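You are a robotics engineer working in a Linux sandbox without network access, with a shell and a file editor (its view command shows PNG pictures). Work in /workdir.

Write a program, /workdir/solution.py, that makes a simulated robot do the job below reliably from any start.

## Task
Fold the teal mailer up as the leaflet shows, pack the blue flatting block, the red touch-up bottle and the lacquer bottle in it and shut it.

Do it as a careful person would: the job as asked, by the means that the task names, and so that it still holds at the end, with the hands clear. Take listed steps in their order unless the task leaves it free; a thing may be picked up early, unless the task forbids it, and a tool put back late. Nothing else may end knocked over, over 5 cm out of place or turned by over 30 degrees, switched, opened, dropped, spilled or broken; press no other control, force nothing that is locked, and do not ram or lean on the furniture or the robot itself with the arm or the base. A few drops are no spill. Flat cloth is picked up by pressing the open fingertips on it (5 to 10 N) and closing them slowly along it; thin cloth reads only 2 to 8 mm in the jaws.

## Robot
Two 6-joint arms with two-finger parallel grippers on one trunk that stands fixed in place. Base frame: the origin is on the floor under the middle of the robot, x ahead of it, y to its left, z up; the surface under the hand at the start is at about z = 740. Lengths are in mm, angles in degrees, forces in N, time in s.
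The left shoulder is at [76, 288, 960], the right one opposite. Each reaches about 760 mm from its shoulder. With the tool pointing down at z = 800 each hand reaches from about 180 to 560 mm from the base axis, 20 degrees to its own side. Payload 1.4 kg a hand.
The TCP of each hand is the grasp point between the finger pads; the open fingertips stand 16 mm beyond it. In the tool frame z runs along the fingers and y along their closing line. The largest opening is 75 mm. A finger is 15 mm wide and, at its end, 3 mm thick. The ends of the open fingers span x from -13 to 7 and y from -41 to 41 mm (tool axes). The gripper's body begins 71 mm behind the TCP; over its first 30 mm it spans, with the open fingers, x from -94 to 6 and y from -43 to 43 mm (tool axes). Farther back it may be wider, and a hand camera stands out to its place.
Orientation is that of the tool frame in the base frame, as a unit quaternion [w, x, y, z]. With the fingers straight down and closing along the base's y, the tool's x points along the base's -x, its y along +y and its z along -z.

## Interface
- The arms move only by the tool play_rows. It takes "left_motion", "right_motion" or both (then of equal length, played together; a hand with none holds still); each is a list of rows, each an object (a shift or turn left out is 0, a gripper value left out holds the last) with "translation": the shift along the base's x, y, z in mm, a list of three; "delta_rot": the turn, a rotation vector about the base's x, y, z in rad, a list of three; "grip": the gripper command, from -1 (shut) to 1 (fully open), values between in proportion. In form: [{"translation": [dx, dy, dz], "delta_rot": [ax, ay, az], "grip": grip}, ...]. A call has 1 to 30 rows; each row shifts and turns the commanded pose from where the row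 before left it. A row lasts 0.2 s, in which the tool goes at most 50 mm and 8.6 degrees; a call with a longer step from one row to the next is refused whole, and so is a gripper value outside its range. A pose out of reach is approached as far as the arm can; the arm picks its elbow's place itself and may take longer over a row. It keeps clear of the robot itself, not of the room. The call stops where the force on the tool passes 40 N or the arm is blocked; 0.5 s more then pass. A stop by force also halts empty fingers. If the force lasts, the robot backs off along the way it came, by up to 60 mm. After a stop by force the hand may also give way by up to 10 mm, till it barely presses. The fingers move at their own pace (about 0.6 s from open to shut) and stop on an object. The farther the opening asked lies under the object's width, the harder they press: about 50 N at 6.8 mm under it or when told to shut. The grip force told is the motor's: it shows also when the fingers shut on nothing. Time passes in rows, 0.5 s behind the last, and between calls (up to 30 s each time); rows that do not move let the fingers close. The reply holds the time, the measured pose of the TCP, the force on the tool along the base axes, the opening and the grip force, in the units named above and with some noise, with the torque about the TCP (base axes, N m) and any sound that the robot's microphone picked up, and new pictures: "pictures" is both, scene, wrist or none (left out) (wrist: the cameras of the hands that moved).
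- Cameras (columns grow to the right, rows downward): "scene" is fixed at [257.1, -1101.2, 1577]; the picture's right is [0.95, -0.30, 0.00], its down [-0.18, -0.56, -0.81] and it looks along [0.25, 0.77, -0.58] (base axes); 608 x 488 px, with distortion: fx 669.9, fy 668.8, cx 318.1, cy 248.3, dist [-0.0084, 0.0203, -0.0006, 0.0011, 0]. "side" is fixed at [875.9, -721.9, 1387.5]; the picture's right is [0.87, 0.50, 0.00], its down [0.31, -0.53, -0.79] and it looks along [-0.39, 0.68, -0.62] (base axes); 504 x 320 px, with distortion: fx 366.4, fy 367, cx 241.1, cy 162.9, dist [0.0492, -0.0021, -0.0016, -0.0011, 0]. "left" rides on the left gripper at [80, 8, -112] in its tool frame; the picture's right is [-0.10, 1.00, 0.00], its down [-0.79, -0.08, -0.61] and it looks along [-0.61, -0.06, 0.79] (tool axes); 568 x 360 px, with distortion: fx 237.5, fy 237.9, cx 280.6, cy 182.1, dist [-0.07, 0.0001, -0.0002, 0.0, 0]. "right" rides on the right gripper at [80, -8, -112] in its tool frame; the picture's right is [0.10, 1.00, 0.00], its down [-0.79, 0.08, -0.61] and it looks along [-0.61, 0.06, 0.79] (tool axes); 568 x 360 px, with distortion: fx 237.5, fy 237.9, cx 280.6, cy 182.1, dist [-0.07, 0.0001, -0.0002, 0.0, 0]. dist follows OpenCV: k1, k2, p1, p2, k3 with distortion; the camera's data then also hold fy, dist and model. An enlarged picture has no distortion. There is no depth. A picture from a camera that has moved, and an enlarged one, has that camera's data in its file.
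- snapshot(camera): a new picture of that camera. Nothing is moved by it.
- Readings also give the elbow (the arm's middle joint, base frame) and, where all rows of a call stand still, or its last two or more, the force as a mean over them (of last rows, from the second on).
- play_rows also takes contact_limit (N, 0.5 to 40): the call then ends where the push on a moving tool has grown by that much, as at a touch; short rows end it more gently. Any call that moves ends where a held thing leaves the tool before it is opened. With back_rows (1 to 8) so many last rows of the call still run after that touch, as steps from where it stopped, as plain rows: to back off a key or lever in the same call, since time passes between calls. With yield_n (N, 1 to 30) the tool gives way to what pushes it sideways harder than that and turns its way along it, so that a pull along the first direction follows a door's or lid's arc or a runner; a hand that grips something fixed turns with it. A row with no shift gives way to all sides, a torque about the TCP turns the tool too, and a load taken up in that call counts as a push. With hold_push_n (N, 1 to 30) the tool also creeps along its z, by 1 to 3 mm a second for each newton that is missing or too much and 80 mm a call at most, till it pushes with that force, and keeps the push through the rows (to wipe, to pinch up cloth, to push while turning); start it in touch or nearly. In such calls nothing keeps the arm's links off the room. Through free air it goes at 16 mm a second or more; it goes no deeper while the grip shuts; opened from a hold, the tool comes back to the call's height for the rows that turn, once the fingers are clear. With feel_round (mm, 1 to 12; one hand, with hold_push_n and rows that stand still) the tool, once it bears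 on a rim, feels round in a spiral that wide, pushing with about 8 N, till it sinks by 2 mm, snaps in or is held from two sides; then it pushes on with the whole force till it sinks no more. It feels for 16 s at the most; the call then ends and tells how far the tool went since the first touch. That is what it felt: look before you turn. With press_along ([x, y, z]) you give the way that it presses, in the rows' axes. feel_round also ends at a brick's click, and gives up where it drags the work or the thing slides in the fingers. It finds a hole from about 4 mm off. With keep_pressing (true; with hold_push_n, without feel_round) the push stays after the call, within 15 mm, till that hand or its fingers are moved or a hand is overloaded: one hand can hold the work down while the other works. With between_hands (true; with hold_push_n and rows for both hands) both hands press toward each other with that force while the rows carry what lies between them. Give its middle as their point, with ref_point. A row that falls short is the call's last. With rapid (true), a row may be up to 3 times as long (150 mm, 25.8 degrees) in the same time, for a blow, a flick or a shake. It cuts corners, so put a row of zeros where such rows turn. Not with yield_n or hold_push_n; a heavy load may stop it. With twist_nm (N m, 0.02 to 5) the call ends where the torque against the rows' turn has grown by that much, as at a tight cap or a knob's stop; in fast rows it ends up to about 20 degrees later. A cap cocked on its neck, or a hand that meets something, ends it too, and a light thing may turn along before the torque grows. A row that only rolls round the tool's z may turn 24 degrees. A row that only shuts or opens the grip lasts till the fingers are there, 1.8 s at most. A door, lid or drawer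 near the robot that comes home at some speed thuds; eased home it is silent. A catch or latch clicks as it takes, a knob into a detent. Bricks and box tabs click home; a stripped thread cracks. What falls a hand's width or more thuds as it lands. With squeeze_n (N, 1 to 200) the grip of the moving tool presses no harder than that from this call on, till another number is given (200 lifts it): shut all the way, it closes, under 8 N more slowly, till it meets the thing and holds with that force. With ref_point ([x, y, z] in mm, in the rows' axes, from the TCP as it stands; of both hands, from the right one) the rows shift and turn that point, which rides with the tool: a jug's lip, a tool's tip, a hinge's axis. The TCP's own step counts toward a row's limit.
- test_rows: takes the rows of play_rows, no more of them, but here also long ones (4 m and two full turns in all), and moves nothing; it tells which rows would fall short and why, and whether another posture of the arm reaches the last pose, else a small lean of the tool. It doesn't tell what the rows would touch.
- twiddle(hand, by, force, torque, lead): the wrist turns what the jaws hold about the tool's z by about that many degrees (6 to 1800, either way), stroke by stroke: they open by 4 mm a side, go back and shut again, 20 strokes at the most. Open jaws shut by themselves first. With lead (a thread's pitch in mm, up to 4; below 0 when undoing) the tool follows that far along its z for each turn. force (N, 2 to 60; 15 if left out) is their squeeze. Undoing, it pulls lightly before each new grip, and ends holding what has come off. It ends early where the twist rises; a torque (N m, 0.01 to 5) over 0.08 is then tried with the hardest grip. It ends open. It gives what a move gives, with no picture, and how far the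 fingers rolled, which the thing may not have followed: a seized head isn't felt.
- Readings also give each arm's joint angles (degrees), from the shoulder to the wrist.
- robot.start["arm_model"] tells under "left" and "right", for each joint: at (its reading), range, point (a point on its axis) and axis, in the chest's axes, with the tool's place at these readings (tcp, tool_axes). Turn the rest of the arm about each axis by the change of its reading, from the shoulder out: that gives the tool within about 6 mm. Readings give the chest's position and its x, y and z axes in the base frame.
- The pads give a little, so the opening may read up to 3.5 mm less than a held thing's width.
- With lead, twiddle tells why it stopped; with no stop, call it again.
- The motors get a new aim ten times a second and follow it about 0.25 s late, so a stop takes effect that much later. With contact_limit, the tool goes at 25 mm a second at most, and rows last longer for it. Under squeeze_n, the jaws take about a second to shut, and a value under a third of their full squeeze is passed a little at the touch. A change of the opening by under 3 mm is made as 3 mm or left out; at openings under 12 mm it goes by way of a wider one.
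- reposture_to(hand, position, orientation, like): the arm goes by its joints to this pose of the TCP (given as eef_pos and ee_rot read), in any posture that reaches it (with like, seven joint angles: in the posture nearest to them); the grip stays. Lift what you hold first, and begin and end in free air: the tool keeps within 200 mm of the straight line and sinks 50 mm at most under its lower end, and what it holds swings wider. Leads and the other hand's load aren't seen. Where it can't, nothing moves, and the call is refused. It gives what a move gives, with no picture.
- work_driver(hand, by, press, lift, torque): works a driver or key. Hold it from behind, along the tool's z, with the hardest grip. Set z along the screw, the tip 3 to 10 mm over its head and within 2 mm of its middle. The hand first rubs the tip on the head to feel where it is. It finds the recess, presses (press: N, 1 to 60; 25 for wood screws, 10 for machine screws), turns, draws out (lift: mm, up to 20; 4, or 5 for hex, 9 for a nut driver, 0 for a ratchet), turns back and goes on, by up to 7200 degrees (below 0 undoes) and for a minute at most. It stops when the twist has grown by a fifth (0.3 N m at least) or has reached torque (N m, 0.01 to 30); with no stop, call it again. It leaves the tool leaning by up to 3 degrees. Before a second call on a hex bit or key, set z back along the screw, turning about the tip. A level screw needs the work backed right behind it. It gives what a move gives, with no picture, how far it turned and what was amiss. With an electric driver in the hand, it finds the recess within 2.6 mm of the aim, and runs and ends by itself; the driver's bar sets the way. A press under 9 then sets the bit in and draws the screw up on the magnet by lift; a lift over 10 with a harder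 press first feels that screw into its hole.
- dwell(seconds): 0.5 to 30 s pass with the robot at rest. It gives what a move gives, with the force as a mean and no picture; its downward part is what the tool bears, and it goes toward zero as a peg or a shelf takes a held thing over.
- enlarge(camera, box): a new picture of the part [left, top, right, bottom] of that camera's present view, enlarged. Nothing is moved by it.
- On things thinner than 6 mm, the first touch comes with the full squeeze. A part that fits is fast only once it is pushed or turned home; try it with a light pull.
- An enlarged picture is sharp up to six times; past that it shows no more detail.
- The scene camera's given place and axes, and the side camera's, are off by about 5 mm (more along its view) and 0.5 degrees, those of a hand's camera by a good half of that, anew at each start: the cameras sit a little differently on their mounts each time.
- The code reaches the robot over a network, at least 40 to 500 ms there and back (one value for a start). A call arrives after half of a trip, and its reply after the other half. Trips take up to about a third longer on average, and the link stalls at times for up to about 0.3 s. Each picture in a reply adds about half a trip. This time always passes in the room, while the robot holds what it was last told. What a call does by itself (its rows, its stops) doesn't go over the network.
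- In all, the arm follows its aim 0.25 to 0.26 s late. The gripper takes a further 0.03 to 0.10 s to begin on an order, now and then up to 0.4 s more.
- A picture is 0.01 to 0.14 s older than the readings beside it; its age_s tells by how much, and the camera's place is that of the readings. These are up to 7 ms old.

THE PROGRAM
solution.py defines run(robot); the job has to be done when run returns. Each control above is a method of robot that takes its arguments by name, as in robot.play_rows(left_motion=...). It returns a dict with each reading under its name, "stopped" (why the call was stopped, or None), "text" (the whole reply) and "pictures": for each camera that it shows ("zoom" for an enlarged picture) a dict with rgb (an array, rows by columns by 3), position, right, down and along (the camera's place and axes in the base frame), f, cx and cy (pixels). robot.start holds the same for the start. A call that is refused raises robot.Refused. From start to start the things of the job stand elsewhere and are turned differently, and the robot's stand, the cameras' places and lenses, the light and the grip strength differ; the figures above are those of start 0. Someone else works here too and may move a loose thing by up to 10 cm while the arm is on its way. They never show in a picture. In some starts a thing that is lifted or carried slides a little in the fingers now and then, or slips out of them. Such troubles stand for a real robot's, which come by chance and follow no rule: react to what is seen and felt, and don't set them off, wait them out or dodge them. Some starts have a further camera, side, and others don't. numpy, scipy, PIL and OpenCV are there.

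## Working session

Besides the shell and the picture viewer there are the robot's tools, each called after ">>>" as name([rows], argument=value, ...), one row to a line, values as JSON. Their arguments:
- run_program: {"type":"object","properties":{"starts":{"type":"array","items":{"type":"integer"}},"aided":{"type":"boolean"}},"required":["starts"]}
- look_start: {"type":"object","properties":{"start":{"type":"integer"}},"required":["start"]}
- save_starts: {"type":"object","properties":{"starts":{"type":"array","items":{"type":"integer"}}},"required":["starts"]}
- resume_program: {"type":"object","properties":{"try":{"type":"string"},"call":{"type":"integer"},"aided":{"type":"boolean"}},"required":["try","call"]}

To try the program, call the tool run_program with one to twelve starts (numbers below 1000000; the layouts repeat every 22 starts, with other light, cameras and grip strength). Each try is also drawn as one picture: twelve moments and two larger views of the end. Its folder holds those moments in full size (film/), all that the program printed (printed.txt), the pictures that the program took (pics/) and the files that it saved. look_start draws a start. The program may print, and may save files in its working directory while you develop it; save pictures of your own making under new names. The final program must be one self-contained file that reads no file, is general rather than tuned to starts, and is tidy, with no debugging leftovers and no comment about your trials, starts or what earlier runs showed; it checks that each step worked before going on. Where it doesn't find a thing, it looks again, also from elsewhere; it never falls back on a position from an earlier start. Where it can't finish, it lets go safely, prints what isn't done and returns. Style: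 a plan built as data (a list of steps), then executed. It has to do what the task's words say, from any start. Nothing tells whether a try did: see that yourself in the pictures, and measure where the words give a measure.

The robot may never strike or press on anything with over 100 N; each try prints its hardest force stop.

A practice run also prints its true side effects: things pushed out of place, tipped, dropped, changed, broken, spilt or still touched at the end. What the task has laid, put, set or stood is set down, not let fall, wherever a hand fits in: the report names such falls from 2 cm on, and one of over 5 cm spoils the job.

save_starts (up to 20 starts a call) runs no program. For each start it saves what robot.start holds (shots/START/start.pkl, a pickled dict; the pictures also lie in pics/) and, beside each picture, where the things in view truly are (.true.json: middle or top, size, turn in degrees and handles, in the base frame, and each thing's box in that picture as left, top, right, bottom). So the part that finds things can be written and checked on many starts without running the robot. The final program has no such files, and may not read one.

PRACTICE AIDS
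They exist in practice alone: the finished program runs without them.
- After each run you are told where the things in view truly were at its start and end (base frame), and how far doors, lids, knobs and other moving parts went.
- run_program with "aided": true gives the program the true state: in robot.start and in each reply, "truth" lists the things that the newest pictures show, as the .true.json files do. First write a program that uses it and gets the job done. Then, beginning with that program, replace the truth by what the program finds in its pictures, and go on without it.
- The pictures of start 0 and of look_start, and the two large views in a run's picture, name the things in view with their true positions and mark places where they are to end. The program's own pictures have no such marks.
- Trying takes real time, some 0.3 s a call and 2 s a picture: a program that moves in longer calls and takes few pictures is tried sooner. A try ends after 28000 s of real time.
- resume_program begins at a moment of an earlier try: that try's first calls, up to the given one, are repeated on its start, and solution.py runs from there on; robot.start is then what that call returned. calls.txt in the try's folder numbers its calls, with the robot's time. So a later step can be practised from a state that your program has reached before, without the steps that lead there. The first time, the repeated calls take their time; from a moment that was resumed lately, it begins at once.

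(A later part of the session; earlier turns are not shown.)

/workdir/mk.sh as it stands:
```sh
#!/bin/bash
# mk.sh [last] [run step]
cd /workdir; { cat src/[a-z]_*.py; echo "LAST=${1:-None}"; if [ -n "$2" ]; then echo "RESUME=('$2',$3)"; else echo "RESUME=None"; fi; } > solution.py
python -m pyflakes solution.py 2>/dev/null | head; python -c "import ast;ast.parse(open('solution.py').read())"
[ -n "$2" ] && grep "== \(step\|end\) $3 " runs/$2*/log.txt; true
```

>>> resume_program(try="100_start70", call=285, aided=true)

```text
start 70: the program ran to its end; ended at 574 s after 37 calls; force stops 1, the hardest at 40 N; side effects: kit box front is still touched; picture: runs/101_start70/film.png
truly, at the start (base frame, mm): teal mailer middle [510.0, -59.0, 741.0], turned 12.0 degrees; blue flatting block middle [335.0, -209.0, 750.0], turned 5.0 degrees; teal mailer inside top [509.0, -55.0, 743.0], turned 12.0 degrees; red touch-up bottle middle [433.0, 292.0, 760.0], turned 147.0 degrees; lacquer bottle middle [573.0, 200.0, 760.0], turned 3.0 degrees; teal mailer left inner wall middle [325.0, -98.0, 741.0], turned to -0.0 degrees (shut 90.0, open 0.0); teal mailer left wall top middle [359.0, -91.0, 741.0], turned to -0.0 degrees (shut 90.0, open 0.0); teal mailer left outer wall middle [394.0, -83.0, 741.0], turned to -0.0 degrees (shut 90.0, open 0.0); teal mailer left front ear middle [425.0, -159.0, 741.0], turned to -0.0 degrees (shut 90.0, open 0.0); teal mailer left back ear middle [392.0, -2.0, 741.0], turned to 0.0 degrees (shut 90.0, open 0.0); teal mailer left lid wing middle [380.0, 78.0, 741.0], turned to 0.0 degrees (shut 90.0, open 0.0); teal mailer front wall middle [527.0, -138.0, 741.0], turned to 0.0 degrees (shut 90.0, open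 0.0); teal mailer back wall middle [493.0, 21.0, 741.0], turned to -0.0 degrees (shut 90.0, open 0.0); teal mailer lid middle [476.0, 99.0, 741.0], turned to -0.0 degrees (shut 90.0, open 0.0); teal mailer right front ear middle [628.0, -115.0, 741.0], turned to -0.0 degrees (shut 90.0, open 0.0); teal mailer right outer wall middle [626.0, -34.0, 741.0], turned to -0.0 degrees (shut 90.0, open 0.0)
truly, at the end (base frame, mm): teal mailer middle [392.0, -11.0, 741.0], turned -91.0 degrees; blue flatting block middle [577.0, -323.0, 750.0], turned -3.0 degrees; teal mailer inside top [396.0, -11.0, 743.0], turned -91.0 degrees; red touch-up bottle middle [454.0, 435.0, 760.0], turned 168.0 degrees; lacquer bottle middle [568.0, 432.0, 760.0], turned 28.0 degrees; teal mailer front wall middle [342.0, -10.0, 774.0], turned to 89.4 degrees (shut 90.0, open 0.0); teal mailer right front ear middle [339.0, -113.0, 772.0], turned to -0.7 degrees (shut 90.0, open 0.0); teal mailer right outer wall middle [389.0, -129.0, 742.0], turned to 0.4 degrees (shut 90.0, open 0.0); teal mailer back wall middle [446.0, -12.0, 774.0], turned to 79.7 degrees (shut 90.0, open 0.0); teal mailer left front ear middle [366.0, 71.0, 773.0], turned to 92.6 degrees (shut 90.0, open 0.0); teal mailer right back ear middle [448.0, -116.0, 771.0], turned to -11.7 degrees (shut 90.0, open 0.0); teal mailer right wall top middle [388.0, -165.0, 742.0], turned to -0.1 degrees (shut 90.0, open 0.0); teal mailer lid middle [460.0, -13.0, 852.0], turned to 0.5 degrees (shut 90.0, open 0.0); teal mailer right lid wing middle [457.0, -111.0, 852.0], turned to 0.4 degrees (shut 90.0, open 0.0); teal mailer right inner wall middle [387.0, -200.0, 742.0], turned to 0.2 degrees (shut 90.0, open 0.0); teal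 mailer left outer wall middle [395.0, 108.0, 742.0], turned to 0.0 degrees (shut 90.0, open 0.0)
truly, parts that move: teal mailer left inner wall turns from 90 (shut) to 0 (open) degrees: -0 at the start, -0 to 0.5 on the way, 0.4 at the end; teal mailer left wall top turns from 90 (shut) to 0 (open) degrees: -0 at the start, -0.5 to 0.1 on the way, -0.4 at the end; teal mailer left outer wall turns from 90 (shut) to 0 (open) degrees: -0 at the start, -0.3 to 0.8 on the way, 0 at the end; teal mailer left front ear turns from 90 (shut) to 0 (open) degrees: -0 at the start, -8.8 to 161.2 on the way, 92.6 at the end; teal mailer left back ear turns from 90 (shut) to 0 (open) degrees: 0 at the start, -25.8 to 1.4 on the way, -11.7 at the end; teal mailer left lid wing turns from 90 (shut) to 0 (open) degrees: 0 at the start, 0 to 1.3 on the way, 1 at the end; teal mailer front wall turns from 90 (shut) to 0 (open) degrees: 0 at the start, -13.6 to 139.4 on the way, 89.4 at the end; teal mailer back wall turns from 90 (shut) to 0 (open) degrees: -0 at the start, -0.6 to 147.1 on the way, 79.7 at the end
```

```bash
cd /workdir; ./mk.sh
```

```text
(no output)
```

>>> run_program(starts=[72,73,74,75,76,77,78,79,80,81,87,89], aided=true)

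```text
start 72: the program ran to its end; ended at 1297 s after 665 calls; force stops 0; side effects: none; picture: runs/102_start72/film.png
truly, at the start (base frame, mm): teal mailer middle [400.0, -65.0, 741.0], turned -51.0 degrees; blue flatting block middle [511.0, -466.0, 750.0], turned 70.0 degrees; teal mailer inside top [403.0, -62.0, 743.0], turned -51.0 degrees; red touch-up bottle middle [486.0, 235.0, 760.0], turned -164.0 degrees; lacquer bottle middle [357.0, 182.0, 760.0], turned 116.0 degrees; teal mailer left inner wall middle [282.0, 83.0, 741.0], turned to -0.0 degrees (shut 90.0, open 0.0); teal mailer front wall middle [337.0, -115.0, 741.0], turned to 0.0 degrees (shut 90.0, open 0.0); teal mailer left wall top middle [304.0, 56.0, 741.0], turned to -0.0 degrees (shut 90.0, open 0.0); teal mailer left outer wall middle [326.0, 28.0, 741.0], turned to -0.0 degrees (shut 90.0, open 0.0); teal mailer right front ear middle [402.0, -196.0, 741.0], turned to -0.0 degrees (shut 90.0, open 0.0); teal mailer left front ear middle [273.0, -34.0, 741.0], turned to -0.0 degrees (shut 90.0, open 0.0); teal mailer left back ear middle [398.0, 66.0, 741.0], turned to 0.0 degrees (shut 90.0, open 0.0); teal mailer right outer wall middle [474.0, -157.0, 741.0], turned to -0.0 degrees (shut 90.0, open 0.0); teal mailer right wall top middle [496.0, -185.0, 741.0], turned to -0.0 degrees (shut 90.0, open 0.0); teal mailer left lid wing middle [464.0, 112.0, 741.0], turned to 0.0 degrees (shut 90.0, open 0.0); teal mailer back wall middle [464.0, -14.0, 741.0], turned to -0.0 degrees (shut 90.0, open 0.0)
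truly, at the end (base frame, mm): teal mailer middle [399.0, -9.0, 741.0], turned -91.0 degrees; blue flatting block middle [401.0, -40.0, 753.0], turned -4.0 degrees; teal mailer inside top [403.0, -9.0, 743.0], turned -91.0 degrees; red touch-up bottle middle [420.0, 26.0, 763.0], turned -175.0 degrees; lacquer bottle middle [388.0, 16.0, 763.0], turned 136.0 degrees; teal mailer right wall top middle [397.0, -92.0, 806.0], turned to 92.3 degrees (shut 90.0, open 0.0); teal mailer right front ear middle [369.0, -91.0, 773.0], turned to 89.4 degrees (shut 90.0, open 0.0); teal mailer right outer wall middle [397.0, -95.0, 774.0], turned to 89.6 degrees (shut 90.0, open 0.0); teal mailer left wall top middle [401.0, 74.0, 806.0], turned to 92.2 degrees (shut 90.0, open 0.0); teal mailer right inner wall middle [397.0, -88.0, 775.0], turned to 87.1 degrees (shut 90.0, open 0.0); teal mailer right lid wing middle [399.0, -83.0, 781.0], turned to 91.7 degrees (shut 90.0, open 0.0); teal mailer left front ear middle [373.0, 74.0, 773.0], turned to 89.4 degrees (shut 90.0, open 0.0); teal mailer right back ear middle [423.0, -92.0, 772.0], turned to 89.4 degrees (shut 90.0, open 0.0); teal mailer left outer wall middle [401.0, 77.0, 774.0], turned to 89.6 degrees (shut 90.0, open 0.0); teal mailer left inner wall middle [401.0, 70.0, 775.0], turned to 87.1 degrees (shut 90.0, open 0.0); teal mailer left lid wing middle [402.0, 64.0, 781.0], turned to 93.7 degrees (shut 90.0, open 0.0)
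truly, parts that move: teal mailer left inner wall turns from 90 (shut) to 0 (open) degrees: -0 at the start, -3 to 111 on the way, 87.1 at the end; teal mailer front wall turns from 90 (shut) to 0 (open) degrees: 0 at the start, -15.7 to 138.9 on the way, 89.2 at the end; teal mailer left wall top turns from 90 (shut) to 0 (open) degrees: -0 at the start, -3.3 to 98.2 on the way, 92.2 at the end; teal mailer left outer wall turns from 90 (shut) to 0 (open) degrees: -0 at the start, -6.6 to 90.4 on the way, 89.6 at the end; teal mailer right front ear turns from 90 (shut) to 0 (open) degrees: -0 at the start, -8.2 to 150.7 on the way, 89.4 at the end; teal mailer left front ear turns from 90 (shut) to 0 (open) degrees: -0 at the start, -8.2 to 156 on the way, 89.4 at the end; teal mailer left back ear turns from 90 (shut) to 0 (open) degrees: 0 at the start, -22.5 to 155.4 on the way, 89.4 at the end; teal mailer right outer wall turns from 90 (shut) to 0 (open) degrees: -0 at the start, -2 to 90.4 on the way, 89.6 at the end

start 73: the program ran to its end; ended at 1433 s after 699 calls; force stops 0; side effects: none; picture: runs/102_start73/film.png
truly, at the start (base frame, mm): teal mailer middle [404.0, -195.0, 741.0], turned -90.0 degrees; blue flatting block middle [529.0, -388.0, 750.0], turned -24.0 degrees; teal mailer inside top [408.0, -195.0, 743.0], turned -90.0 degrees; red touch-up bottle middle [616.0, 90.0, 760.0], turned 159.0 degrees; lacquer bottle middle [436.0, 181.0, 760.0], turned 8.0 degrees; teal mailer right front ear middle [323.0, -299.0, 741.0], turned to -0.0 degrees (shut 90.0, open 0.0); teal mailer front wall middle [322.0, -195.0, 741.0], turned to 0.0 degrees (shut 90.0, open 0.0); teal mailer right outer wall middle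 [403.0, -314.0, 741.0], turned to -0.0 degrees (shut 90.0, open 0.0); teal mailer left front ear middle [324.0, -91.0, 741.0], turned to -0.0 degrees (shut 90.0, open 0.0); teal mailer left inner wall middle [405.0, -6.0, 741.0], turned to -0.0 degrees (shut 90.0, open 0.0); teal mailer right wall top middle [403.0, -350.0, 741.0], turned to -0.0 degrees (shut 90.0, open 0.0); teal mailer left wall top middle [404.0, -41.0, 741.0], turned to -0.0 degrees (shut 90.0, open 0.0); teal mailer right inner wall middle [402.0, -385.0, 741.0], turned to -0.0 degrees (shut 90.0, open 0.0); teal mailer left outer wall middle [404.0, -77.0, 741.0], turned to -0.0 degrees (shut 90.0, open 0.0); teal mailer right back ear middle [483.0, -300.0, 741.0], turned to 0.0 degrees (shut 90.0, open 0.0); teal mailer back wall middle [485.0, -196.0, 741.0], turned to -0.0 degrees (shut 90.0, open 0.0)
truly, at the end (base frame, mm): teal mailer middle [372.0, -6.0, 741.0], turned -96.0 degrees; blue flatting block middle [366.0, -38.0, 753.0], turned -6.0 degrees; red touch-up bottle middle [390.0, 28.0, 763.0], turned 160.0 degrees; teal mailer right wall top middle [363.0, -89.0, 806.0], turned to 92.9 degrees (shut 90.0, open 0.0); teal mailer left wall top middle [380.0, 76.0, 807.0], turned to 89.2 degrees (shut 90.0, open 0.0); teal mailer left front ear middle [352.0, 79.0, 773.0], turned to 89.4 degrees (shut 90.0, open 0.0); teal mailer right outer wall middle [363.0, -92.0, 774.0], turned to 89.6 degrees (shut 90.0, open 0.0); teal mailer right front ear middle [336.0, -86.0, 773.0], turned to 89.4 degrees (shut 90.0, open 0.0); teal mailer left outer wall middle [380.0, 79.0, 774.0], turned to 89.6 degrees (shut 90.0, open 0.0); teal mailer right lid wing middle [366.0, -81.0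, 781.0], turned to 89.1 degrees (shut 90.0, open 0.0); teal mailer right inner wall middle [364.0, -85.0, 775.0], turned to 86.4 degrees (shut 90.0, open 0.0); teal mailer left inner wall middle [380.0, 72.0, 775.0], turned to 90.1 degrees (shut 90.0, open 0.0); teal mailer right back ear middle [390.0, -91.0, 772.0], turned to 89.4 degrees (shut 90.0, open 0.0); teal mailer left lid wing middle [381.0, 65.0, 781.0], turned to 95.3 degrees (shut 90.0, open 0.0); teal mailer left back ear middle [407.0, 73.0, 772.0], turned to 89.4 degrees (shut 90.0, open 0.0); teal mailer lid middle [372.0, -6.0, 805.0], turned to 91.2 degrees (shut 90.0, open 0.0)
truly, parts that move: teal mailer right front ear turns from 90 (shut) to 0 (open) degrees: -0 at the start, -11.6 to 150.3 on the way, 89.4 at the end; teal mailer front wall turns from 90 (shut) to 0 (open) degrees: 0 at the start, -12.8 to 140.4 on the way, 89.2 at the end; teal mailer right outer wall turns from 90 (shut) to 0 (open) degrees: -0 at the start, -2.7 to 90.4 on the way, 89.6 at the end; teal mailer left front ear turns from 90 (shut) to 0 (open) degrees: -0 at the start, -11.6 to 158.8 on the way, 89.4 at the end; teal mailer left inner wall turns from 90 (shut) to 0 (open) degrees: -0 at the start, -0 to 111.5 on the way, 90.1 at the end; teal mailer right wall top turns from 90 (shut) to 0 (open) degrees: -0 at the start, -1.5 to 98.2 on the way, 92.9 at the end; teal mailer left wall top turns from 90 (shut) to 0 (open) degrees: -0 at the start, -0.4 to 98.1 on the way, 89.2 at the end; teal mailer right inner wall turns from 90 (shut) to 0 (open) degrees: -0 at the start, -0 to 111.1 on the way, 86.4 at the end

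start 74: the program ran to its end; ended at 1498 s after 715 calls; force stops 0; side effects: none; picture: runs/102_start74/film.png
truly, at the start (base frame, mm): teal mailer middle [442.0, 19.0, 741.0], turned 162.0 degrees; blue flatting block middle [457.0, -306.0, 750.0], turned -114.0 degrees; teal mailer inside top [440.0, 15.0, 743.0], turned 162.0 degrees; red touch-up bottle middle [403.0, 218.0, 760.0], turned 129.0 degrees; lacquer bottle middle [560.0, 326.0, 760.0], turned -149.0 degrees; teal mailer right front ear middle [368.0, 127.0, 741.0], turned to -0.0 degrees (shut 90.0, open 0.0); teal mailer right lid wing middle [298.0, -103.0, 741.0], turned to 0.0 degrees (shut 90.0, open 0.0); teal mailer lid middle [391.0, -135.0, 741.0], turned to -0.0 degrees (shut 90.0, open 0.0); teal mailer right back ear middle [318.0, -25.0, 741.0], turned to 0.0 degrees (shut 90.0, open 0.0); teal mailer tuck flap middle [367.0, -207.0, 741.0], turned to -0.0 degrees (shut 90.0, open 0.0); teal mailer right inner wall middle [262.0, 78.0, 741.0], turned to -0.0 degrees (shut 90.0, open 0.0); teal mailer right wall top middle [295.0, 67.0, 741.0], turned to -0.0 degrees (shut 90.0, open 0.0); teal mailer back wall middle [416.0, -59.0, 741.0], turned to -0.0 degrees (shut 90.0, open 0.0); teal mailer right outer wall middle [329.0, 56.0, 741.0], turned to -0.0 degrees (shut 90.0, open 0.0); teal mailer front wall middle [467.0, 96.0, 741.0], turned to 0.0 degrees (shut 90.0, open 0.0); teal mailer left lid wing middle [484.0, -165.0, 741.0], turned to 0.0 degrees (shut 90.0, open 0.0)
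truly, at the end (base frame, mm): teal mailer middle [393.0, -5.0, 741.0], turned -91.0 degrees; blue flatting block middle [390.0, -36.0, 753.0], turned 179.0 degrees; teal mailer inside top [397.0, -5.0, 743.0], turned -91.0 degrees; teal mailer right wall top middle [391.0, -88.0, 806.0], turned to 93.3 degrees (shut 90.0, open 0.0); teal mailer right front ear middle [363.0, -87.0, 773.0], turned to 89.4 degrees (shut 90.0, open 0.0); teal mailer right outer wall middle [391.0, -91.0, 774.0], turned to 89.6 degrees (shut 90.0, open 0.0); teal mailer right inner wall middle [391.0, -84.0, 774.0], turned to 86.1 degrees (shut 90.0, open 0.0); teal mailer right lid wing middle [393.0, -78.0, 781.0], turned to 93.8 degrees (shut 90.0, open 0.0); teal mailer right back ear middle [418.0, -88.0, 772.0], turned to 89.5 degrees (shut 90.0, open 0.0); teal mailer left wall top middle [395.0, 78.0, 806.0], turned to 90.9 degrees (shut 90.0, open 0.0); teal mailer left front ear middle [368.0, 78.0, 773.0], turned to 89.4 degrees (shut 90.0, open 0.0); teal mailer left outer wall middle [396.0, 81.0, 774.0], turned to 89.6 degrees (shut 90.0, open 0.0); teal mailer left inner wall middle [395.0, 74.0, 775.0], turned to 88.5 degrees (shut 90.0, open 0.0); teal mailer left lid wing middle [397.0, 69.0, 781.0], turned to 90.8 degrees (shut 90.0, open 0.0); teal mailer left back ear middle [422.0, 77.0, 772.0], turned to 89.4 degrees (shut 90.0, open 0.0); teal mailer lid middle [394.0, -5.0, 805.0], turned to 91.1 degrees (shut 90.0, open 0.0)
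truly, parts that move: teal mailer right front ear turns from 90 (shut) to 0 (open) degrees: -0 at the start, -9.1 to 155.5 on the way, 89.4 at the end; teal mailer right lid wing turns from 90 (shut) to 0 (open) degrees: 0 at the start, 0 to 159.1 on the way, 93.8 at the end; teal mailer lid turns from 90 (shut) to 0 (open) degrees: -0 at the start, -10.9 to 91.5 on the way, 91.1 at the end; teal mailer right back ear turns from 90 (shut) to 0 (open) degrees: 0 at the start, -16.9 to 168.6 on the way, 89.5 at the end; teal mailer tuck flap turns from 90 (shut) to 0 (open) degrees: -0 at the start, -0 to 136.4 on the way, 88.5 at the end; teal mailer right inner wall turns from 90 (shut) to 0 (open) degrees: -0 at the start, -9.6 to 111.2 on the way, 86.1 at the end; teal mailer right wall top turns from 90 (shut) to 0 (open) degrees: -0 at the start, -9.2 to 95.1 on the way, 93.3 at the end; teal mailer back wall turns from 90 (shut) to 0 (open) degrees: -0 at the start, -0.3 to 143.8 on the way, 91.2 at the end

start 75: the program ran to its end; ended at 1256 s after 706 calls; force stops 1, the hardest at 40 N; side effects: none; picture: runs/102_start75/film.png
truly, at the start (base frame, mm): teal mailer middle [473.0, -108.0, 741.0], turned -73.0 degrees; blue flatting block middle [366.0, -353.0, 750.0], turned -141.0 degrees; teal mailer inside top [476.0, -107.0, 743.0], turned -73.0 degrees; red touch-up bottle middle [492.0, 197.0, 760.0], turned 111.0 degrees; lacquer bottle middle [525.0, 266.0, 760.0], turned 168.0 degrees; teal mailer front wall middle [395.0, -131.0, 741.0], turned to 0.0 degrees (shut 90.0, open 0.0); teal mailer left front ear middle [366.0, -31.0, 741.0], turned to -0.0 degrees (shut 90.0, open 0.0); teal mailer right front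 ear middle [426.0, -230.0, 741.0], turned to -0.0 degrees (shut 90.0, open 0.0); teal mailer left outer wall middle [439.0, 6.0, 741.0], turned to -0.0 degrees (shut 90.0, open 0.0); teal mailer left wall top middle [428.0, 40.0, 741.0], turned to -0.0 degrees (shut 90.0, open 0.0); teal mailer right outer wall middle [506.0, -221.0, 741.0], turned to -0.0 degrees (shut 90.0, open 0.0); teal mailer left inner wall middle [418.0, 74.0, 741.0], turned to -0.0 degrees (shut 90.0, open 0.0); teal mailer right wall top middle [517.0, -256.0, 741.0], turned to -0.0 degrees (shut 90.0, open 0.0); teal mailer back wall middle [551.0, -84.0, 741.0], turned to -0.0 degrees (shut 90.0, open 0.0); teal mailer left back ear middle [519.0, 15.0, 741.0], turned to 0.0 degrees (shut 90.0, open 0.0); teal mailer right inner wall middle [527.0, -289.0, 741.0], turned to -0.0 degrees (shut 90.0, open 0.0)
truly, at the end (base frame, mm): teal mailer middle [392.0, -14.0, 741.0], turned -94.0 degrees; teal mailer inside top [396.0, -14.0, 743.0], turned -94.0 degrees; red touch-up bottle middle [416.0, 20.0, 763.0], turned 121.0 degrees; lacquer bottle middle [379.0, 12.0, 763.0], turned -129.0 degrees; teal mailer right wall top middle [387.0, -97.0, 806.0], turned to 91.2 degrees (shut 90.0, open 0.0); teal mailer right front ear middle [359.0, -95.0, 773.0], turned to 89.4 degrees (shut 90.0, open 0.0); teal mailer left wall top middle [397.0, 68.0, 806.0], turned to 93.6 degrees (shut 90.0, open 0.0); teal mailer right outer wall middle [386.0, -100.0, 774.0], turned to 89.6 degrees (shut 90.0, open 0.0); teal mailer right inner wall middle [387.0, -93.0, 775.0], turned to 88.1 degrees (shut 90.0, open 0.0); teal mailer right lid wing middle [389.0, -88.0, 781.0], turned to 90.2 degrees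 (shut 90.0, open 0.0); teal mailer left front ear middle [369.0, 70.0, 773.0], turned to 89.4 degrees (shut 90.0, open 0.0); teal mailer right back ear middle [413.0, -98.0, 772.0], turned to 89.4 degrees (shut 90.0, open 0.0); teal mailer left outer wall middle [397.0, 72.0, 774.0], turned to 89.6 degrees (shut 90.0, open 0.0); teal mailer left inner wall middle [397.0, 65.0, 774.0], turned to 85.8 degrees (shut 90.0, open 0.0); teal mailer left lid wing middle [398.0, 59.0, 781.0], turned to 93.4 degrees (shut 90.0, open 0.0); teal mailer left back ear middle [424.0, 67.0, 772.0], turned to 89.4 degrees (shut 90.0, open 0.0)
truly, parts that move: teal mailer front wall turns from 90 (shut) to 0 (open) degrees: 0 at the start, -17.7 to 139.3 on the way, 89.2 at the end; teal mailer left front ear turns from 90 (shut) to 0 (open) degrees: -0 at the start, -8.6 to 157.3 on the way, 89.4 at the end; teal mailer right front ear turns from 90 (shut) to 0 (open) degrees: -0 at the start, -8.6 to 156.6 on the way, 89.4 at the end; teal mailer left outer wall turns from 90 (shut) to 0 (open) degrees: -0 at the start, -0.4 to 90.4 on the way, 89.6 at the end; teal mailer left wall top turns from 90 (shut) to 0 (open) degrees: -0 at the start, -0.4 to 98.6 on the way, 93.6 at the end; teal mailer right outer wall turns from 90 (shut) to 0 (open) degrees: -0 at the start, -1.9 to 90.5 on the way, 89.6 at the end; teal mailer left inner wall turns from 90 (shut) to 0 (open) degrees: -0 at the start, -0 to 110.9 on the way, 85.8 at the end; teal mailer right wall top turns from 90 (shut) to 0 (open) degrees: -0 at the start, -0.7 to 98.7 on the way, 91.2 at the end

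start 76: the program ran to its end; ended at 1230 s after 707 calls; force stops 0; side effects: none; picture: runs/102_start76/film.png
truly, at the start (base frame, mm): teal mailer middle [424.0, -76.0, 741.0], turned 27.0 degrees; blue flatting block middle [459.0, -359.0, 750.0], turned -144.0 degrees; teal mailer inside top [422.0, -72.0, 743.0], turned 27.0 degrees; red touch-up bottle middle [298.0, 211.0, 760.0], turned 175.0 degrees; lacquer bottle middle [546.0, 157.0, 760.0], turned -158.0 degrees; teal mailer left front ear middle [369.0, -195.0, 741.0], turned to -0.0 degrees (shut 90.0, open 0.0); teal mailer left wall top middle [287.0, -147.0, 741.0], turned to -0.0 degrees (shut 90.0, open 0.0); teal mailer left outer wall middle [319.0, -131.0, 741.0], turned to -0.0 degrees (shut 90.0, open 0.0); teal mailer left inner wall middle [256.0, -163.0, 741.0], turned to -0.0 degrees (shut 90.0, open 0.0); teal mailer left lid wing middle [263.0, 21.0, 741.0], turned to 0.0 degrees (shut 90.0, open 0.0); teal mailer tuck flap middle [314.0, 135.0, 741.0], turned to -0.0 degrees (shut 90.0, open 0.0); teal mailer lid middle [349.0, 67.0, 741.0], turned to -0.0 degrees (shut 90.0, open 0.0); teal mailer front wall middle [461.0, -148.0, 741.0], turned to 0.0 degrees (shut 90.0, open 0.0); teal mailer left back ear middle [295.0, -53.0, 741.0], turned to 0.0 degrees (shut 90.0, open 0.0); teal mailer back wall middle [386.0, -4.0, 741.0], turned to -0.0 degrees (shut 90.0, open 0.0); teal mailer right lid wing middle [437.0, 112.0, 741.0], turned to 0.0 degrees (shut 90.0, open 0.0)
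truly, at the end (base frame, mm): teal mailer middle [385.0, -7.0, 741.0], turned -94.0 degrees; blue flatting block middle [384.0, -40.0, 753.0], turned 178.0 degrees; red touch-up bottle middle [405.0, 27.0, 763.0], turned 171.0 degrees; lacquer bottle middle [373.0, 19.0, 763.0], turned -146.0 degrees; teal mailer right wall top middle [380.0, -90.0, 806.0], turned to 91.9 degrees (shut 90.0, open 0.0); teal mailer right front ear middle [352.0, -88.0, 773.0], turned to 89.4 degrees (shut 90.0, open 0.0); teal mailer left wall top middle [390.0, 75.0, 806.0], turned to 91.0 degrees (shut 90.0, open 0.0); teal mailer right outer wall middle [380.0, -93.0, 774.0], turned to 89.6 degrees (shut 90.0, open 0.0); teal mailer right inner wall middle [380.0, -86.0, 775.0], turned to 87.5 degrees (shut 90.0, open 0.0); teal mailer right lid wing middle [382.0, -82.0, 781.0], turned to 90.1 degrees (shut 90.0, open 0.0); teal mailer left front ear middle [362.0, 77.0, 773.0], turned to 89.5 degrees (shut 90.0, open 0.0); teal mailer right back ear middle [407.0, -91.0, 772.0], turned to 89.4 degrees (shut 90.0, open 0.0); teal mailer left outer wall middle [391.0, 79.0, 774.0], turned to 89.6 degrees (shut 90.0, open 0.0); teal mailer left inner wall middle [390.0, 71.0, 775.0], turned to 88.4 degrees (shut 90.0, open 0.0); teal mailer left lid wing middle [392.0, 67.0, 781.0], turned to 89.1 degrees (shut 90.0, open 0.0); teal mailer left back ear middle [417.0, 73.0, 772.0], turned to 89.4 degrees (shut 90.0, open 0.0)
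truly, parts that move: teal mailer left front ear turns from 90 (shut) to 0 (open) degrees: -0 at the start, -11 to 161.3 on the way, 89.5 at the end; teal mailer left wall top turns from 90 (shut) to 0 (open) degrees: -0 at the start, -0.4 to 98.2 on the way, 91 at the end; teal mailer left outer wall turns from 90 (shut) to 0 (open) degrees: -0 at the start, -0.2 to 90.5 on the way, 89.6 at the end; teal mailer left inner wall turns from 90 (shut) to 0 (open) degrees: -0 at the start, -0 to 111.8 on the way, 88.4 at the end; teal mailer left lid wing turns from 90 (shut) to 0 (open) degrees: 0 at the start, -4 to 152.1 on the way, 89.1 at the end; teal mailer tuck flap turns from 90 (shut) to 0 (open) degrees: -0 at the start, -0 to 132.5 on the way, 88.2 at the end; teal mailer lid turns from 90 (shut) to 0 (open) degrees: -0 at the start, -10.8 to 91.5 on the way, 91.4 at the end; teal mailer front wall turns from 90 (shut) to 0 (open) degrees: 0 at the start, -15.4 to 140 on the way, 89.2 at the end

start 77: the program ran to its end; ended at 1351 s after 727 calls; force stops 0; side effects: none; picture: runs/102_start77/film.png
truly, at the start (base frame, mm): teal mailer middle [458.0, -76.0, 741.0], turned 92.0 degrees; blue flatting block middle [619.0, -299.0, 750.0], turned 81.0 degrees; teal mailer inside top [454.0, -77.0, 743.0], turned 92.0 degrees; red touch-up bottle middle [406.0, 179.0, 760.0], turned 166.0 degrees; lacquer bottle middle [324.0, 155.0, 760.0], turned -82.0 degrees; teal mailer left lid wing middle [300.0, -180.0, 741.0], turned to 0.0 degrees (shut 90.0, open 0.0); teal mailer lid middle [296.0, -81.0, 741.0], turned to -0.0 degrees (shut 90.0, open 0.0); teal mailer right lid wing middle [294.0, 17.0, 741.0], turned to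 0.0 degrees (shut 90.0, open 0.0); teal mailer left back ear middle [381.0, -183.0, 741.0], turned to 0.0 degrees (shut 90.0, open 0.0); teal mailer back wall middle [376.0, -79.0, 741.0], turned to -0.0 degrees (shut 90.0, open 0.0); teal mailer tuck flap middle [220.0, -84.0, 741.0], turned to -0.0 degrees (shut 90.0, open 0.0); teal mailer right back ear middle [374.0, 25.0, 741.0], turned to 0.0 degrees (shut 90.0, open 0.0); teal mailer left outer wall middle [461.0, -195.0, 741.0], turned to -0.0 degrees (shut 90.0, open 0.0); teal mailer left wall top middle [462.0, -231.0, 741.0], turned to -0.0 degrees (shut 90.0, open 0.0); teal mailer right inner wall middle [452.0, 113.0, 741.0], turned to -0.0 degrees (shut 90.0, open 0.0); teal mailer right wall top middle [453.0, 78.0, 741.0], turned to -0.0 degrees (shut 90.0, open 0.0)
truly, at the end (base frame, mm): teal mailer middle [392.0, -9.0, 741.0], turned -92.0 degrees; blue flatting block middle [391.0, -42.0, 753.0], turned -2.0 degrees; teal mailer inside top [396.0, -9.0, 743.0], turned -92.0 degrees; red touch-up bottle middle [414.0, 27.0, 763.0], turned -173.0 degrees; lacquer bottle middle [383.0, 19.0, 763.0], turned -56.0 degrees; teal mailer right wall top middle [388.0, -91.0, 806.0], turned to 93.3 degrees (shut 90.0, open 0.0); teal mailer right front ear middle [360.0, -90.0, 773.0], turned to 89.4 degrees (shut 90.0, open 0.0); teal mailer right outer wall middle [388.0, -95.0, 774.0], turned to 89.6 degrees (shut 90.0, open 0.0); teal mailer left wall top middle [395.0, 74.0, 807.0], turned to 89.3 degrees (shut 90.0, open 0.0); teal mailer right inner wall middle [388.0, -87.0, 774.0], turned to 86.1 degrees (shut 90.0, open 0.0); teal mailer right lid wing middle [391.0, -82.0, 781.0], turned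 to 92.8 degrees (shut 90.0, open 0.0); teal mailer right back ear middle [415.0, -92.0, 772.0], turned to 89.4 degrees (shut 90.0, open 0.0); teal mailer left front ear middle [367.0, 75.0, 773.0], turned to 89.4 degrees (shut 90.0, open 0.0); teal mailer left outer wall middle [395.0, 77.0, 774.0], turned to 89.6 degrees (shut 90.0, open 0.0); teal mailer left inner wall middle [395.0, 70.0, 775.0], turned to 90.0 degrees (shut 90.0, open 0.0); teal mailer left lid wing middle [397.0, 66.0, 781.0], turned to 90.4 degrees (shut 90.0, open 0.0)
truly, parts that move: teal mailer left lid wing turns from 90 (shut) to 0 (open) degrees: 0 at the start, 0 to 151.9 on the way, 90.4 at the end; teal mailer lid turns from 90 (shut) to 0 (open) degrees: -0 at the start, -11.9 to 91.5 on the way, 91.4 at the end; teal mailer right lid wing turns from 90 (shut) to 0 (open) degrees: 0 at the start, 0 to 155.4 on the way, 92.8 at the end; teal mailer left back ear turns from 90 (shut) to 0 (open) degrees: 0 at the start, -13.1 to 153.3 on the way, 89.4 at the end; teal mailer back wall turns from 90 (shut) to 0 (open) degrees: -0 at the start, -0.2 to 142.5 on the way, 91.2 at the end; teal mailer tuck flap turns from 90 (shut) to 0 (open) degrees: -0 at the start, -0 to 131.8 on the way, 88.2 at the end; teal mailer right back ear turns from 90 (shut) to 0 (open) degrees: 0 at the start, -13.1 to 163.6 on the way, 89.4 at the end; teal mailer left outer wall turns from 90 (shut) to 0 (open) degrees: -0 at the start, -0.4 to 90.4 on the way, 89.6 at the end

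start 78: the program ran to its end; ended at 1255 s after 739 calls; force stops 0; side effects: none; picture: runs/102_start78/film.png
truly, at the start (base frame, mm): teal mailer middle [462.0, -78.0, 741.0], turned 50.0 degrees; blue flatting block middle [377.0, -349.0, 750.0], turned -22.0 degrees; teal mailer inside top [459.0, -76.0, 743.0], turned 50.0 degrees; red touch-up bottle middle [548.0, 189.0, 760.0], turned 120.0 degrees; lacquer bottle middle [368.0, 246.0, 760.0], turned 55.0 degrees; teal mailer left wall top middle [362.0, -196.0, 741.0], turned to -0.0 degrees (shut 90.0, open 0.0); teal mailer left outer wall middle [385.0, -168.0, 741.0], turned to -0.0 degrees (shut 90.0, open 0.0); teal mailer left inner wall middle [339.0, -222.0, 741.0], turned to -0.0 degrees (shut 90.0, open 0.0); teal mailer tuck flap middle [281.0, 76.0, 741.0], turned to -0.0 degrees (shut 90.0, open 0.0); teal mailer left back ear middle [334.0, -105.0, 741.0], turned to 0.0 degrees (shut 90.0, open 0.0); teal mailer right lid wing middle [403.0, 101.0, 741.0], turned to 0.0 degrees (shut 90.0, open 0.0); teal mailer lid middle [339.0, 26.0, 741.0], turned to -0.0 degrees (shut 90.0, open 0.0); teal mailer left front ear middle [456.0, -209.0, 741.0], turned to -0.0 degrees (shut 90.0, open 0.0); teal mailer left lid wing middle [276.0, -49.0, 741.0], turned to 0.0 degrees (shut 90.0, open 0.0); teal mailer back wall middle [400.0, -25.0, 741.0], turned to -0.0 degrees (shut 90.0, open 0.0); teal mailer right back ear middle [469.0, 53.0, 741.0], turned to 0.0 degrees (shut 90.0, open 0.0)
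truly, at the end (base frame, mm): teal mailer middle [384.0, -12.0, 741.0], turned -94.0 degrees; blue flatting block middle [383.0, -43.0, 753.0], turned -4.0 degrees; teal mailer inside top [388.0, -12.0, 743.0], turned -94.0 degrees; red touch-up bottle middle [404.0, 23.0, 763.0], turned 112.0 degrees; lacquer bottle middle [371.0, 16.0, 763.0], turned 59.0 degrees; teal mailer right wall top middle [379.0, -94.0, 806.0], turned to 91.3 degrees (shut 90.0, open 0.0); teal mailer left wall top middle [390.0, 71.0, 807.0], turned to 89.9 degrees (shut 90.0, open 0.0); teal mailer right front ear middle [351.0, -92.0, 773.0], turned to 89.4 degrees (shut 90.0, open 0.0); teal mailer right outer wall middle [379.0, -98.0, 774.0], turned to 89.6 degrees (shut 90.0, open 0.0); teal mailer right inner wall middle [379.0, -90.0, 775.0], turned to 88.1 degrees (shut 90.0, open 0.0); teal mailer left front ear middle [362.0, 73.0, 773.0], turned to 89.4 degrees (shut 90.0, open 0.0); teal mailer right lid wing middle [381.0, -86.0, 781.0], turned to 90.4 degrees (shut 90.0, open 0.0); teal mailer left outer wall middle [390.0, 74.0, 774.0], turned to 89.6 degrees (shut 90.0, open 0.0); teal mailer right back ear middle [406.0, -96.0, 772.0], turned to 89.4 degrees (shut 90.0, open 0.0); teal mailer left inner wall middle [390.0, 67.0, 775.0], turned to 89.4 degrees (shut 90.0, open 0.0); teal mailer left lid wing middle [391.0, 62.0, 781.0], turned to 90.4 degrees (shut 90.0, open 0.0)
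truly, parts that move: teal mailer left wall top turns from 90 (shut) to 0 (open) degrees: -0 at the start, -0.4 to 98.2 on the way, 89.9 at the end; teal mailer left outer wall turns from 90 (shut) to 0 (open) degrees: -0 at the start, -0.3 to 90.4 on the way, 89.6 at the end; teal mailer left inner wall turns from 90 (shut) to 0 (open) degrees: -0 at the start, -0 to 111 on the way, 89.4 at the end; teal mailer tuck flap turns from 90 (shut) to 0 (open) degrees: -0 at the start, -0.3 to 134.1 on the way, 88.2 at the end; teal mailer left back ear turns from 90 (shut) to 0 (open) degrees: 0 at the start, -18.2 to 149.8 on the way, 89.4 at the end; teal mailer right lid wing turns from 90 (shut) to 0 (open) degrees: 0 at the start, 0 to 153.8 on the way, 90.4 at the end; teal mailer lid turns from 90 (shut) to 0 (open) degrees: -0 at the start, -13.6 to 91.5 on the way, 91.4 at the end; teal mailer left front ear turns from 90 (shut) to 0 (open) degrees: -0 at the start, -7.3 to 151.3 on the way, 89.4 at the end

start 79: the program ran to its end; ended at 1200 s after 686 calls; force stops 0; side effects: none; picture: runs/102_start79/film.png
truly, at the start (base frame, mm): teal mailer middle [490.0, -190.0, 741.0], turned 18.0 degrees; blue flatting block middle [388.0, -441.0, 750.0], turned 165.0 degrees; teal mailer inside top [489.0, -186.0, 743.0], turned 18.0 degrees; red touch-up bottle middle [367.0, 334.0, 760.0], turned -107.0 degrees; lacquer bottle middle [287.0, 248.0, 760.0], turned 97.0 degrees; teal mailer left wall top middle [343.0, -238.0, 741.0], turned to -0.0 degrees (shut 90.0, open 0.0); teal mailer left inner wall middle [310.0, -249.0, 741.0], turned to -0.0 degrees (shut 90.0, open 0.0); teal mailer left outer wall middle [377.0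, -227.0, 741.0], turned to -0.0 degrees (shut 90.0, open 0.0); teal mailer left front ear middle [416.0, -299.0, 741.0], turned to -0.0 degrees (shut 90.0, open 0.0); teal mailer left back ear middle [366.0, -147.0, 741.0], turned to 0.0 degrees (shut 90.0, open 0.0); teal mailer tuck flap middle [415.0, 36.0, 741.0], turned to -0.0 degrees (shut 90.0, open 0.0); teal mailer left lid wing middle [346.0, -68.0, 741.0], turned to 0.0 degrees (shut 90.0, open 0.0); teal mailer front wall middle [515.0, -267.0, 741.0], turned to 0.0 degrees (shut 90.0, open 0.0); teal mailer lid middle [439.0, -37.0, 741.0], turned to -0.0 degrees (shut 90.0, open 0.0); teal mailer back wall middle [464.0, -112.0, 741.0], turned to -0.0 degrees (shut 90.0, open 0.0); teal mailer right lid wing middle [533.0, -6.0, 741.0], turned to 0.0 degrees (shut 90.0, open 0.0)
truly, at the end (base frame, mm): teal mailer middle [388.0, -12.0, 741.0], turned -94.0 degrees; blue flatting block middle [385.0, -44.0, 753.0], turned 176.0 degrees; teal mailer inside top [392.0, -12.0, 743.0], turned -94.0 degrees; red touch-up bottle middle [411.0, 23.0, 763.0], turned -116.0 degrees; lacquer bottle middle [378.0, 16.0, 763.0], turned 146.0 degrees; teal mailer right wall top middle [382.0, -94.0, 806.0], turned to 90.9 degrees (shut 90.0, open 0.0); teal mailer left wall top middle [394.0, 71.0, 807.0], turned to 89.4 degrees (shut 90.0, open 0.0); teal mailer right front ear middle [354.0, -92.0, 773.0], turned to 89.4 degrees (shut 90.0, open 0.0); teal mailer right outer wall middle [381.0, -98.0, 774.0], turned to 89.6 degrees (shut 90.0, open 0.0); teal mailer left front ear middle [366.0, 73.0, 773.0], turned to 89.4 degrees (shut 90.0, open 0.0); teal mailer right inner wall middle [382.0, -90.0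, 775.0], turned to 88.5 degrees (shut 90.0, open 0.0); teal mailer right lid wing middle [384.0, -86.0, 781.0], turned to 91.4 degrees (shut 90.0, open 0.0); teal mailer left outer wall middle [394.0, 74.0, 774.0], turned to 89.6 degrees (shut 90.0, open 0.0); teal mailer right back ear middle [408.0, -96.0, 772.0], turned to 89.4 degrees (shut 90.0, open 0.0); teal mailer left inner wall middle [394.0, 67.0, 775.0], turned to 90.0 degrees (shut 90.0, open 0.0); teal mailer left lid wing middle [395.0, 63.0, 781.0], turned to 89.1 degrees (shut 90.0, open 0.0)
truly, parts that move: teal mailer left wall top turns from 90 (shut) to 0 (open) degrees: -0 at the start, -0.4 to 98.1 on the way, 89.4 at the end; teal mailer left inner wall turns from 90 (shut) to 0 (open) degrees: -0 at the start, -0.2 to 110.9 on the way, 90 at the end; teal mailer left outer wall turns from 90 (shut) to 0 (open) degrees: -0 at the start, -0.3 to 90.4 on the way, 89.6 at the end; teal mailer left front ear turns from 90 (shut) to 0 (open) degrees: -0 at the start, -12 to 149.5 on the way, 89.4 at the end; teal mailer left back ear turns from 90 (shut) to 0 (open) degrees: 0 at the start, -18.6 to 153.7 on the way, 89.4 at the end; teal mailer tuck flap turns from 90 (shut) to 0 (open) degrees: -0 at the start, -0.3 to 132.5 on the way, 88.4 at the end; teal mailer left lid wing turns from 90 (shut) to 0 (open) degrees: 0 at the start, 0 to 151.6 on the way, 89.1 at the end; teal mailer front wall turns from 90 (shut) to 0 (open) degrees: 0 at the start, -16.6 to 140.6 on the way, 89.2 at the end

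start 80: the program ran to its end; ended at 1382 s after 714 calls; force stops 0; side effects: none; picture: runs/102_start80/film.png
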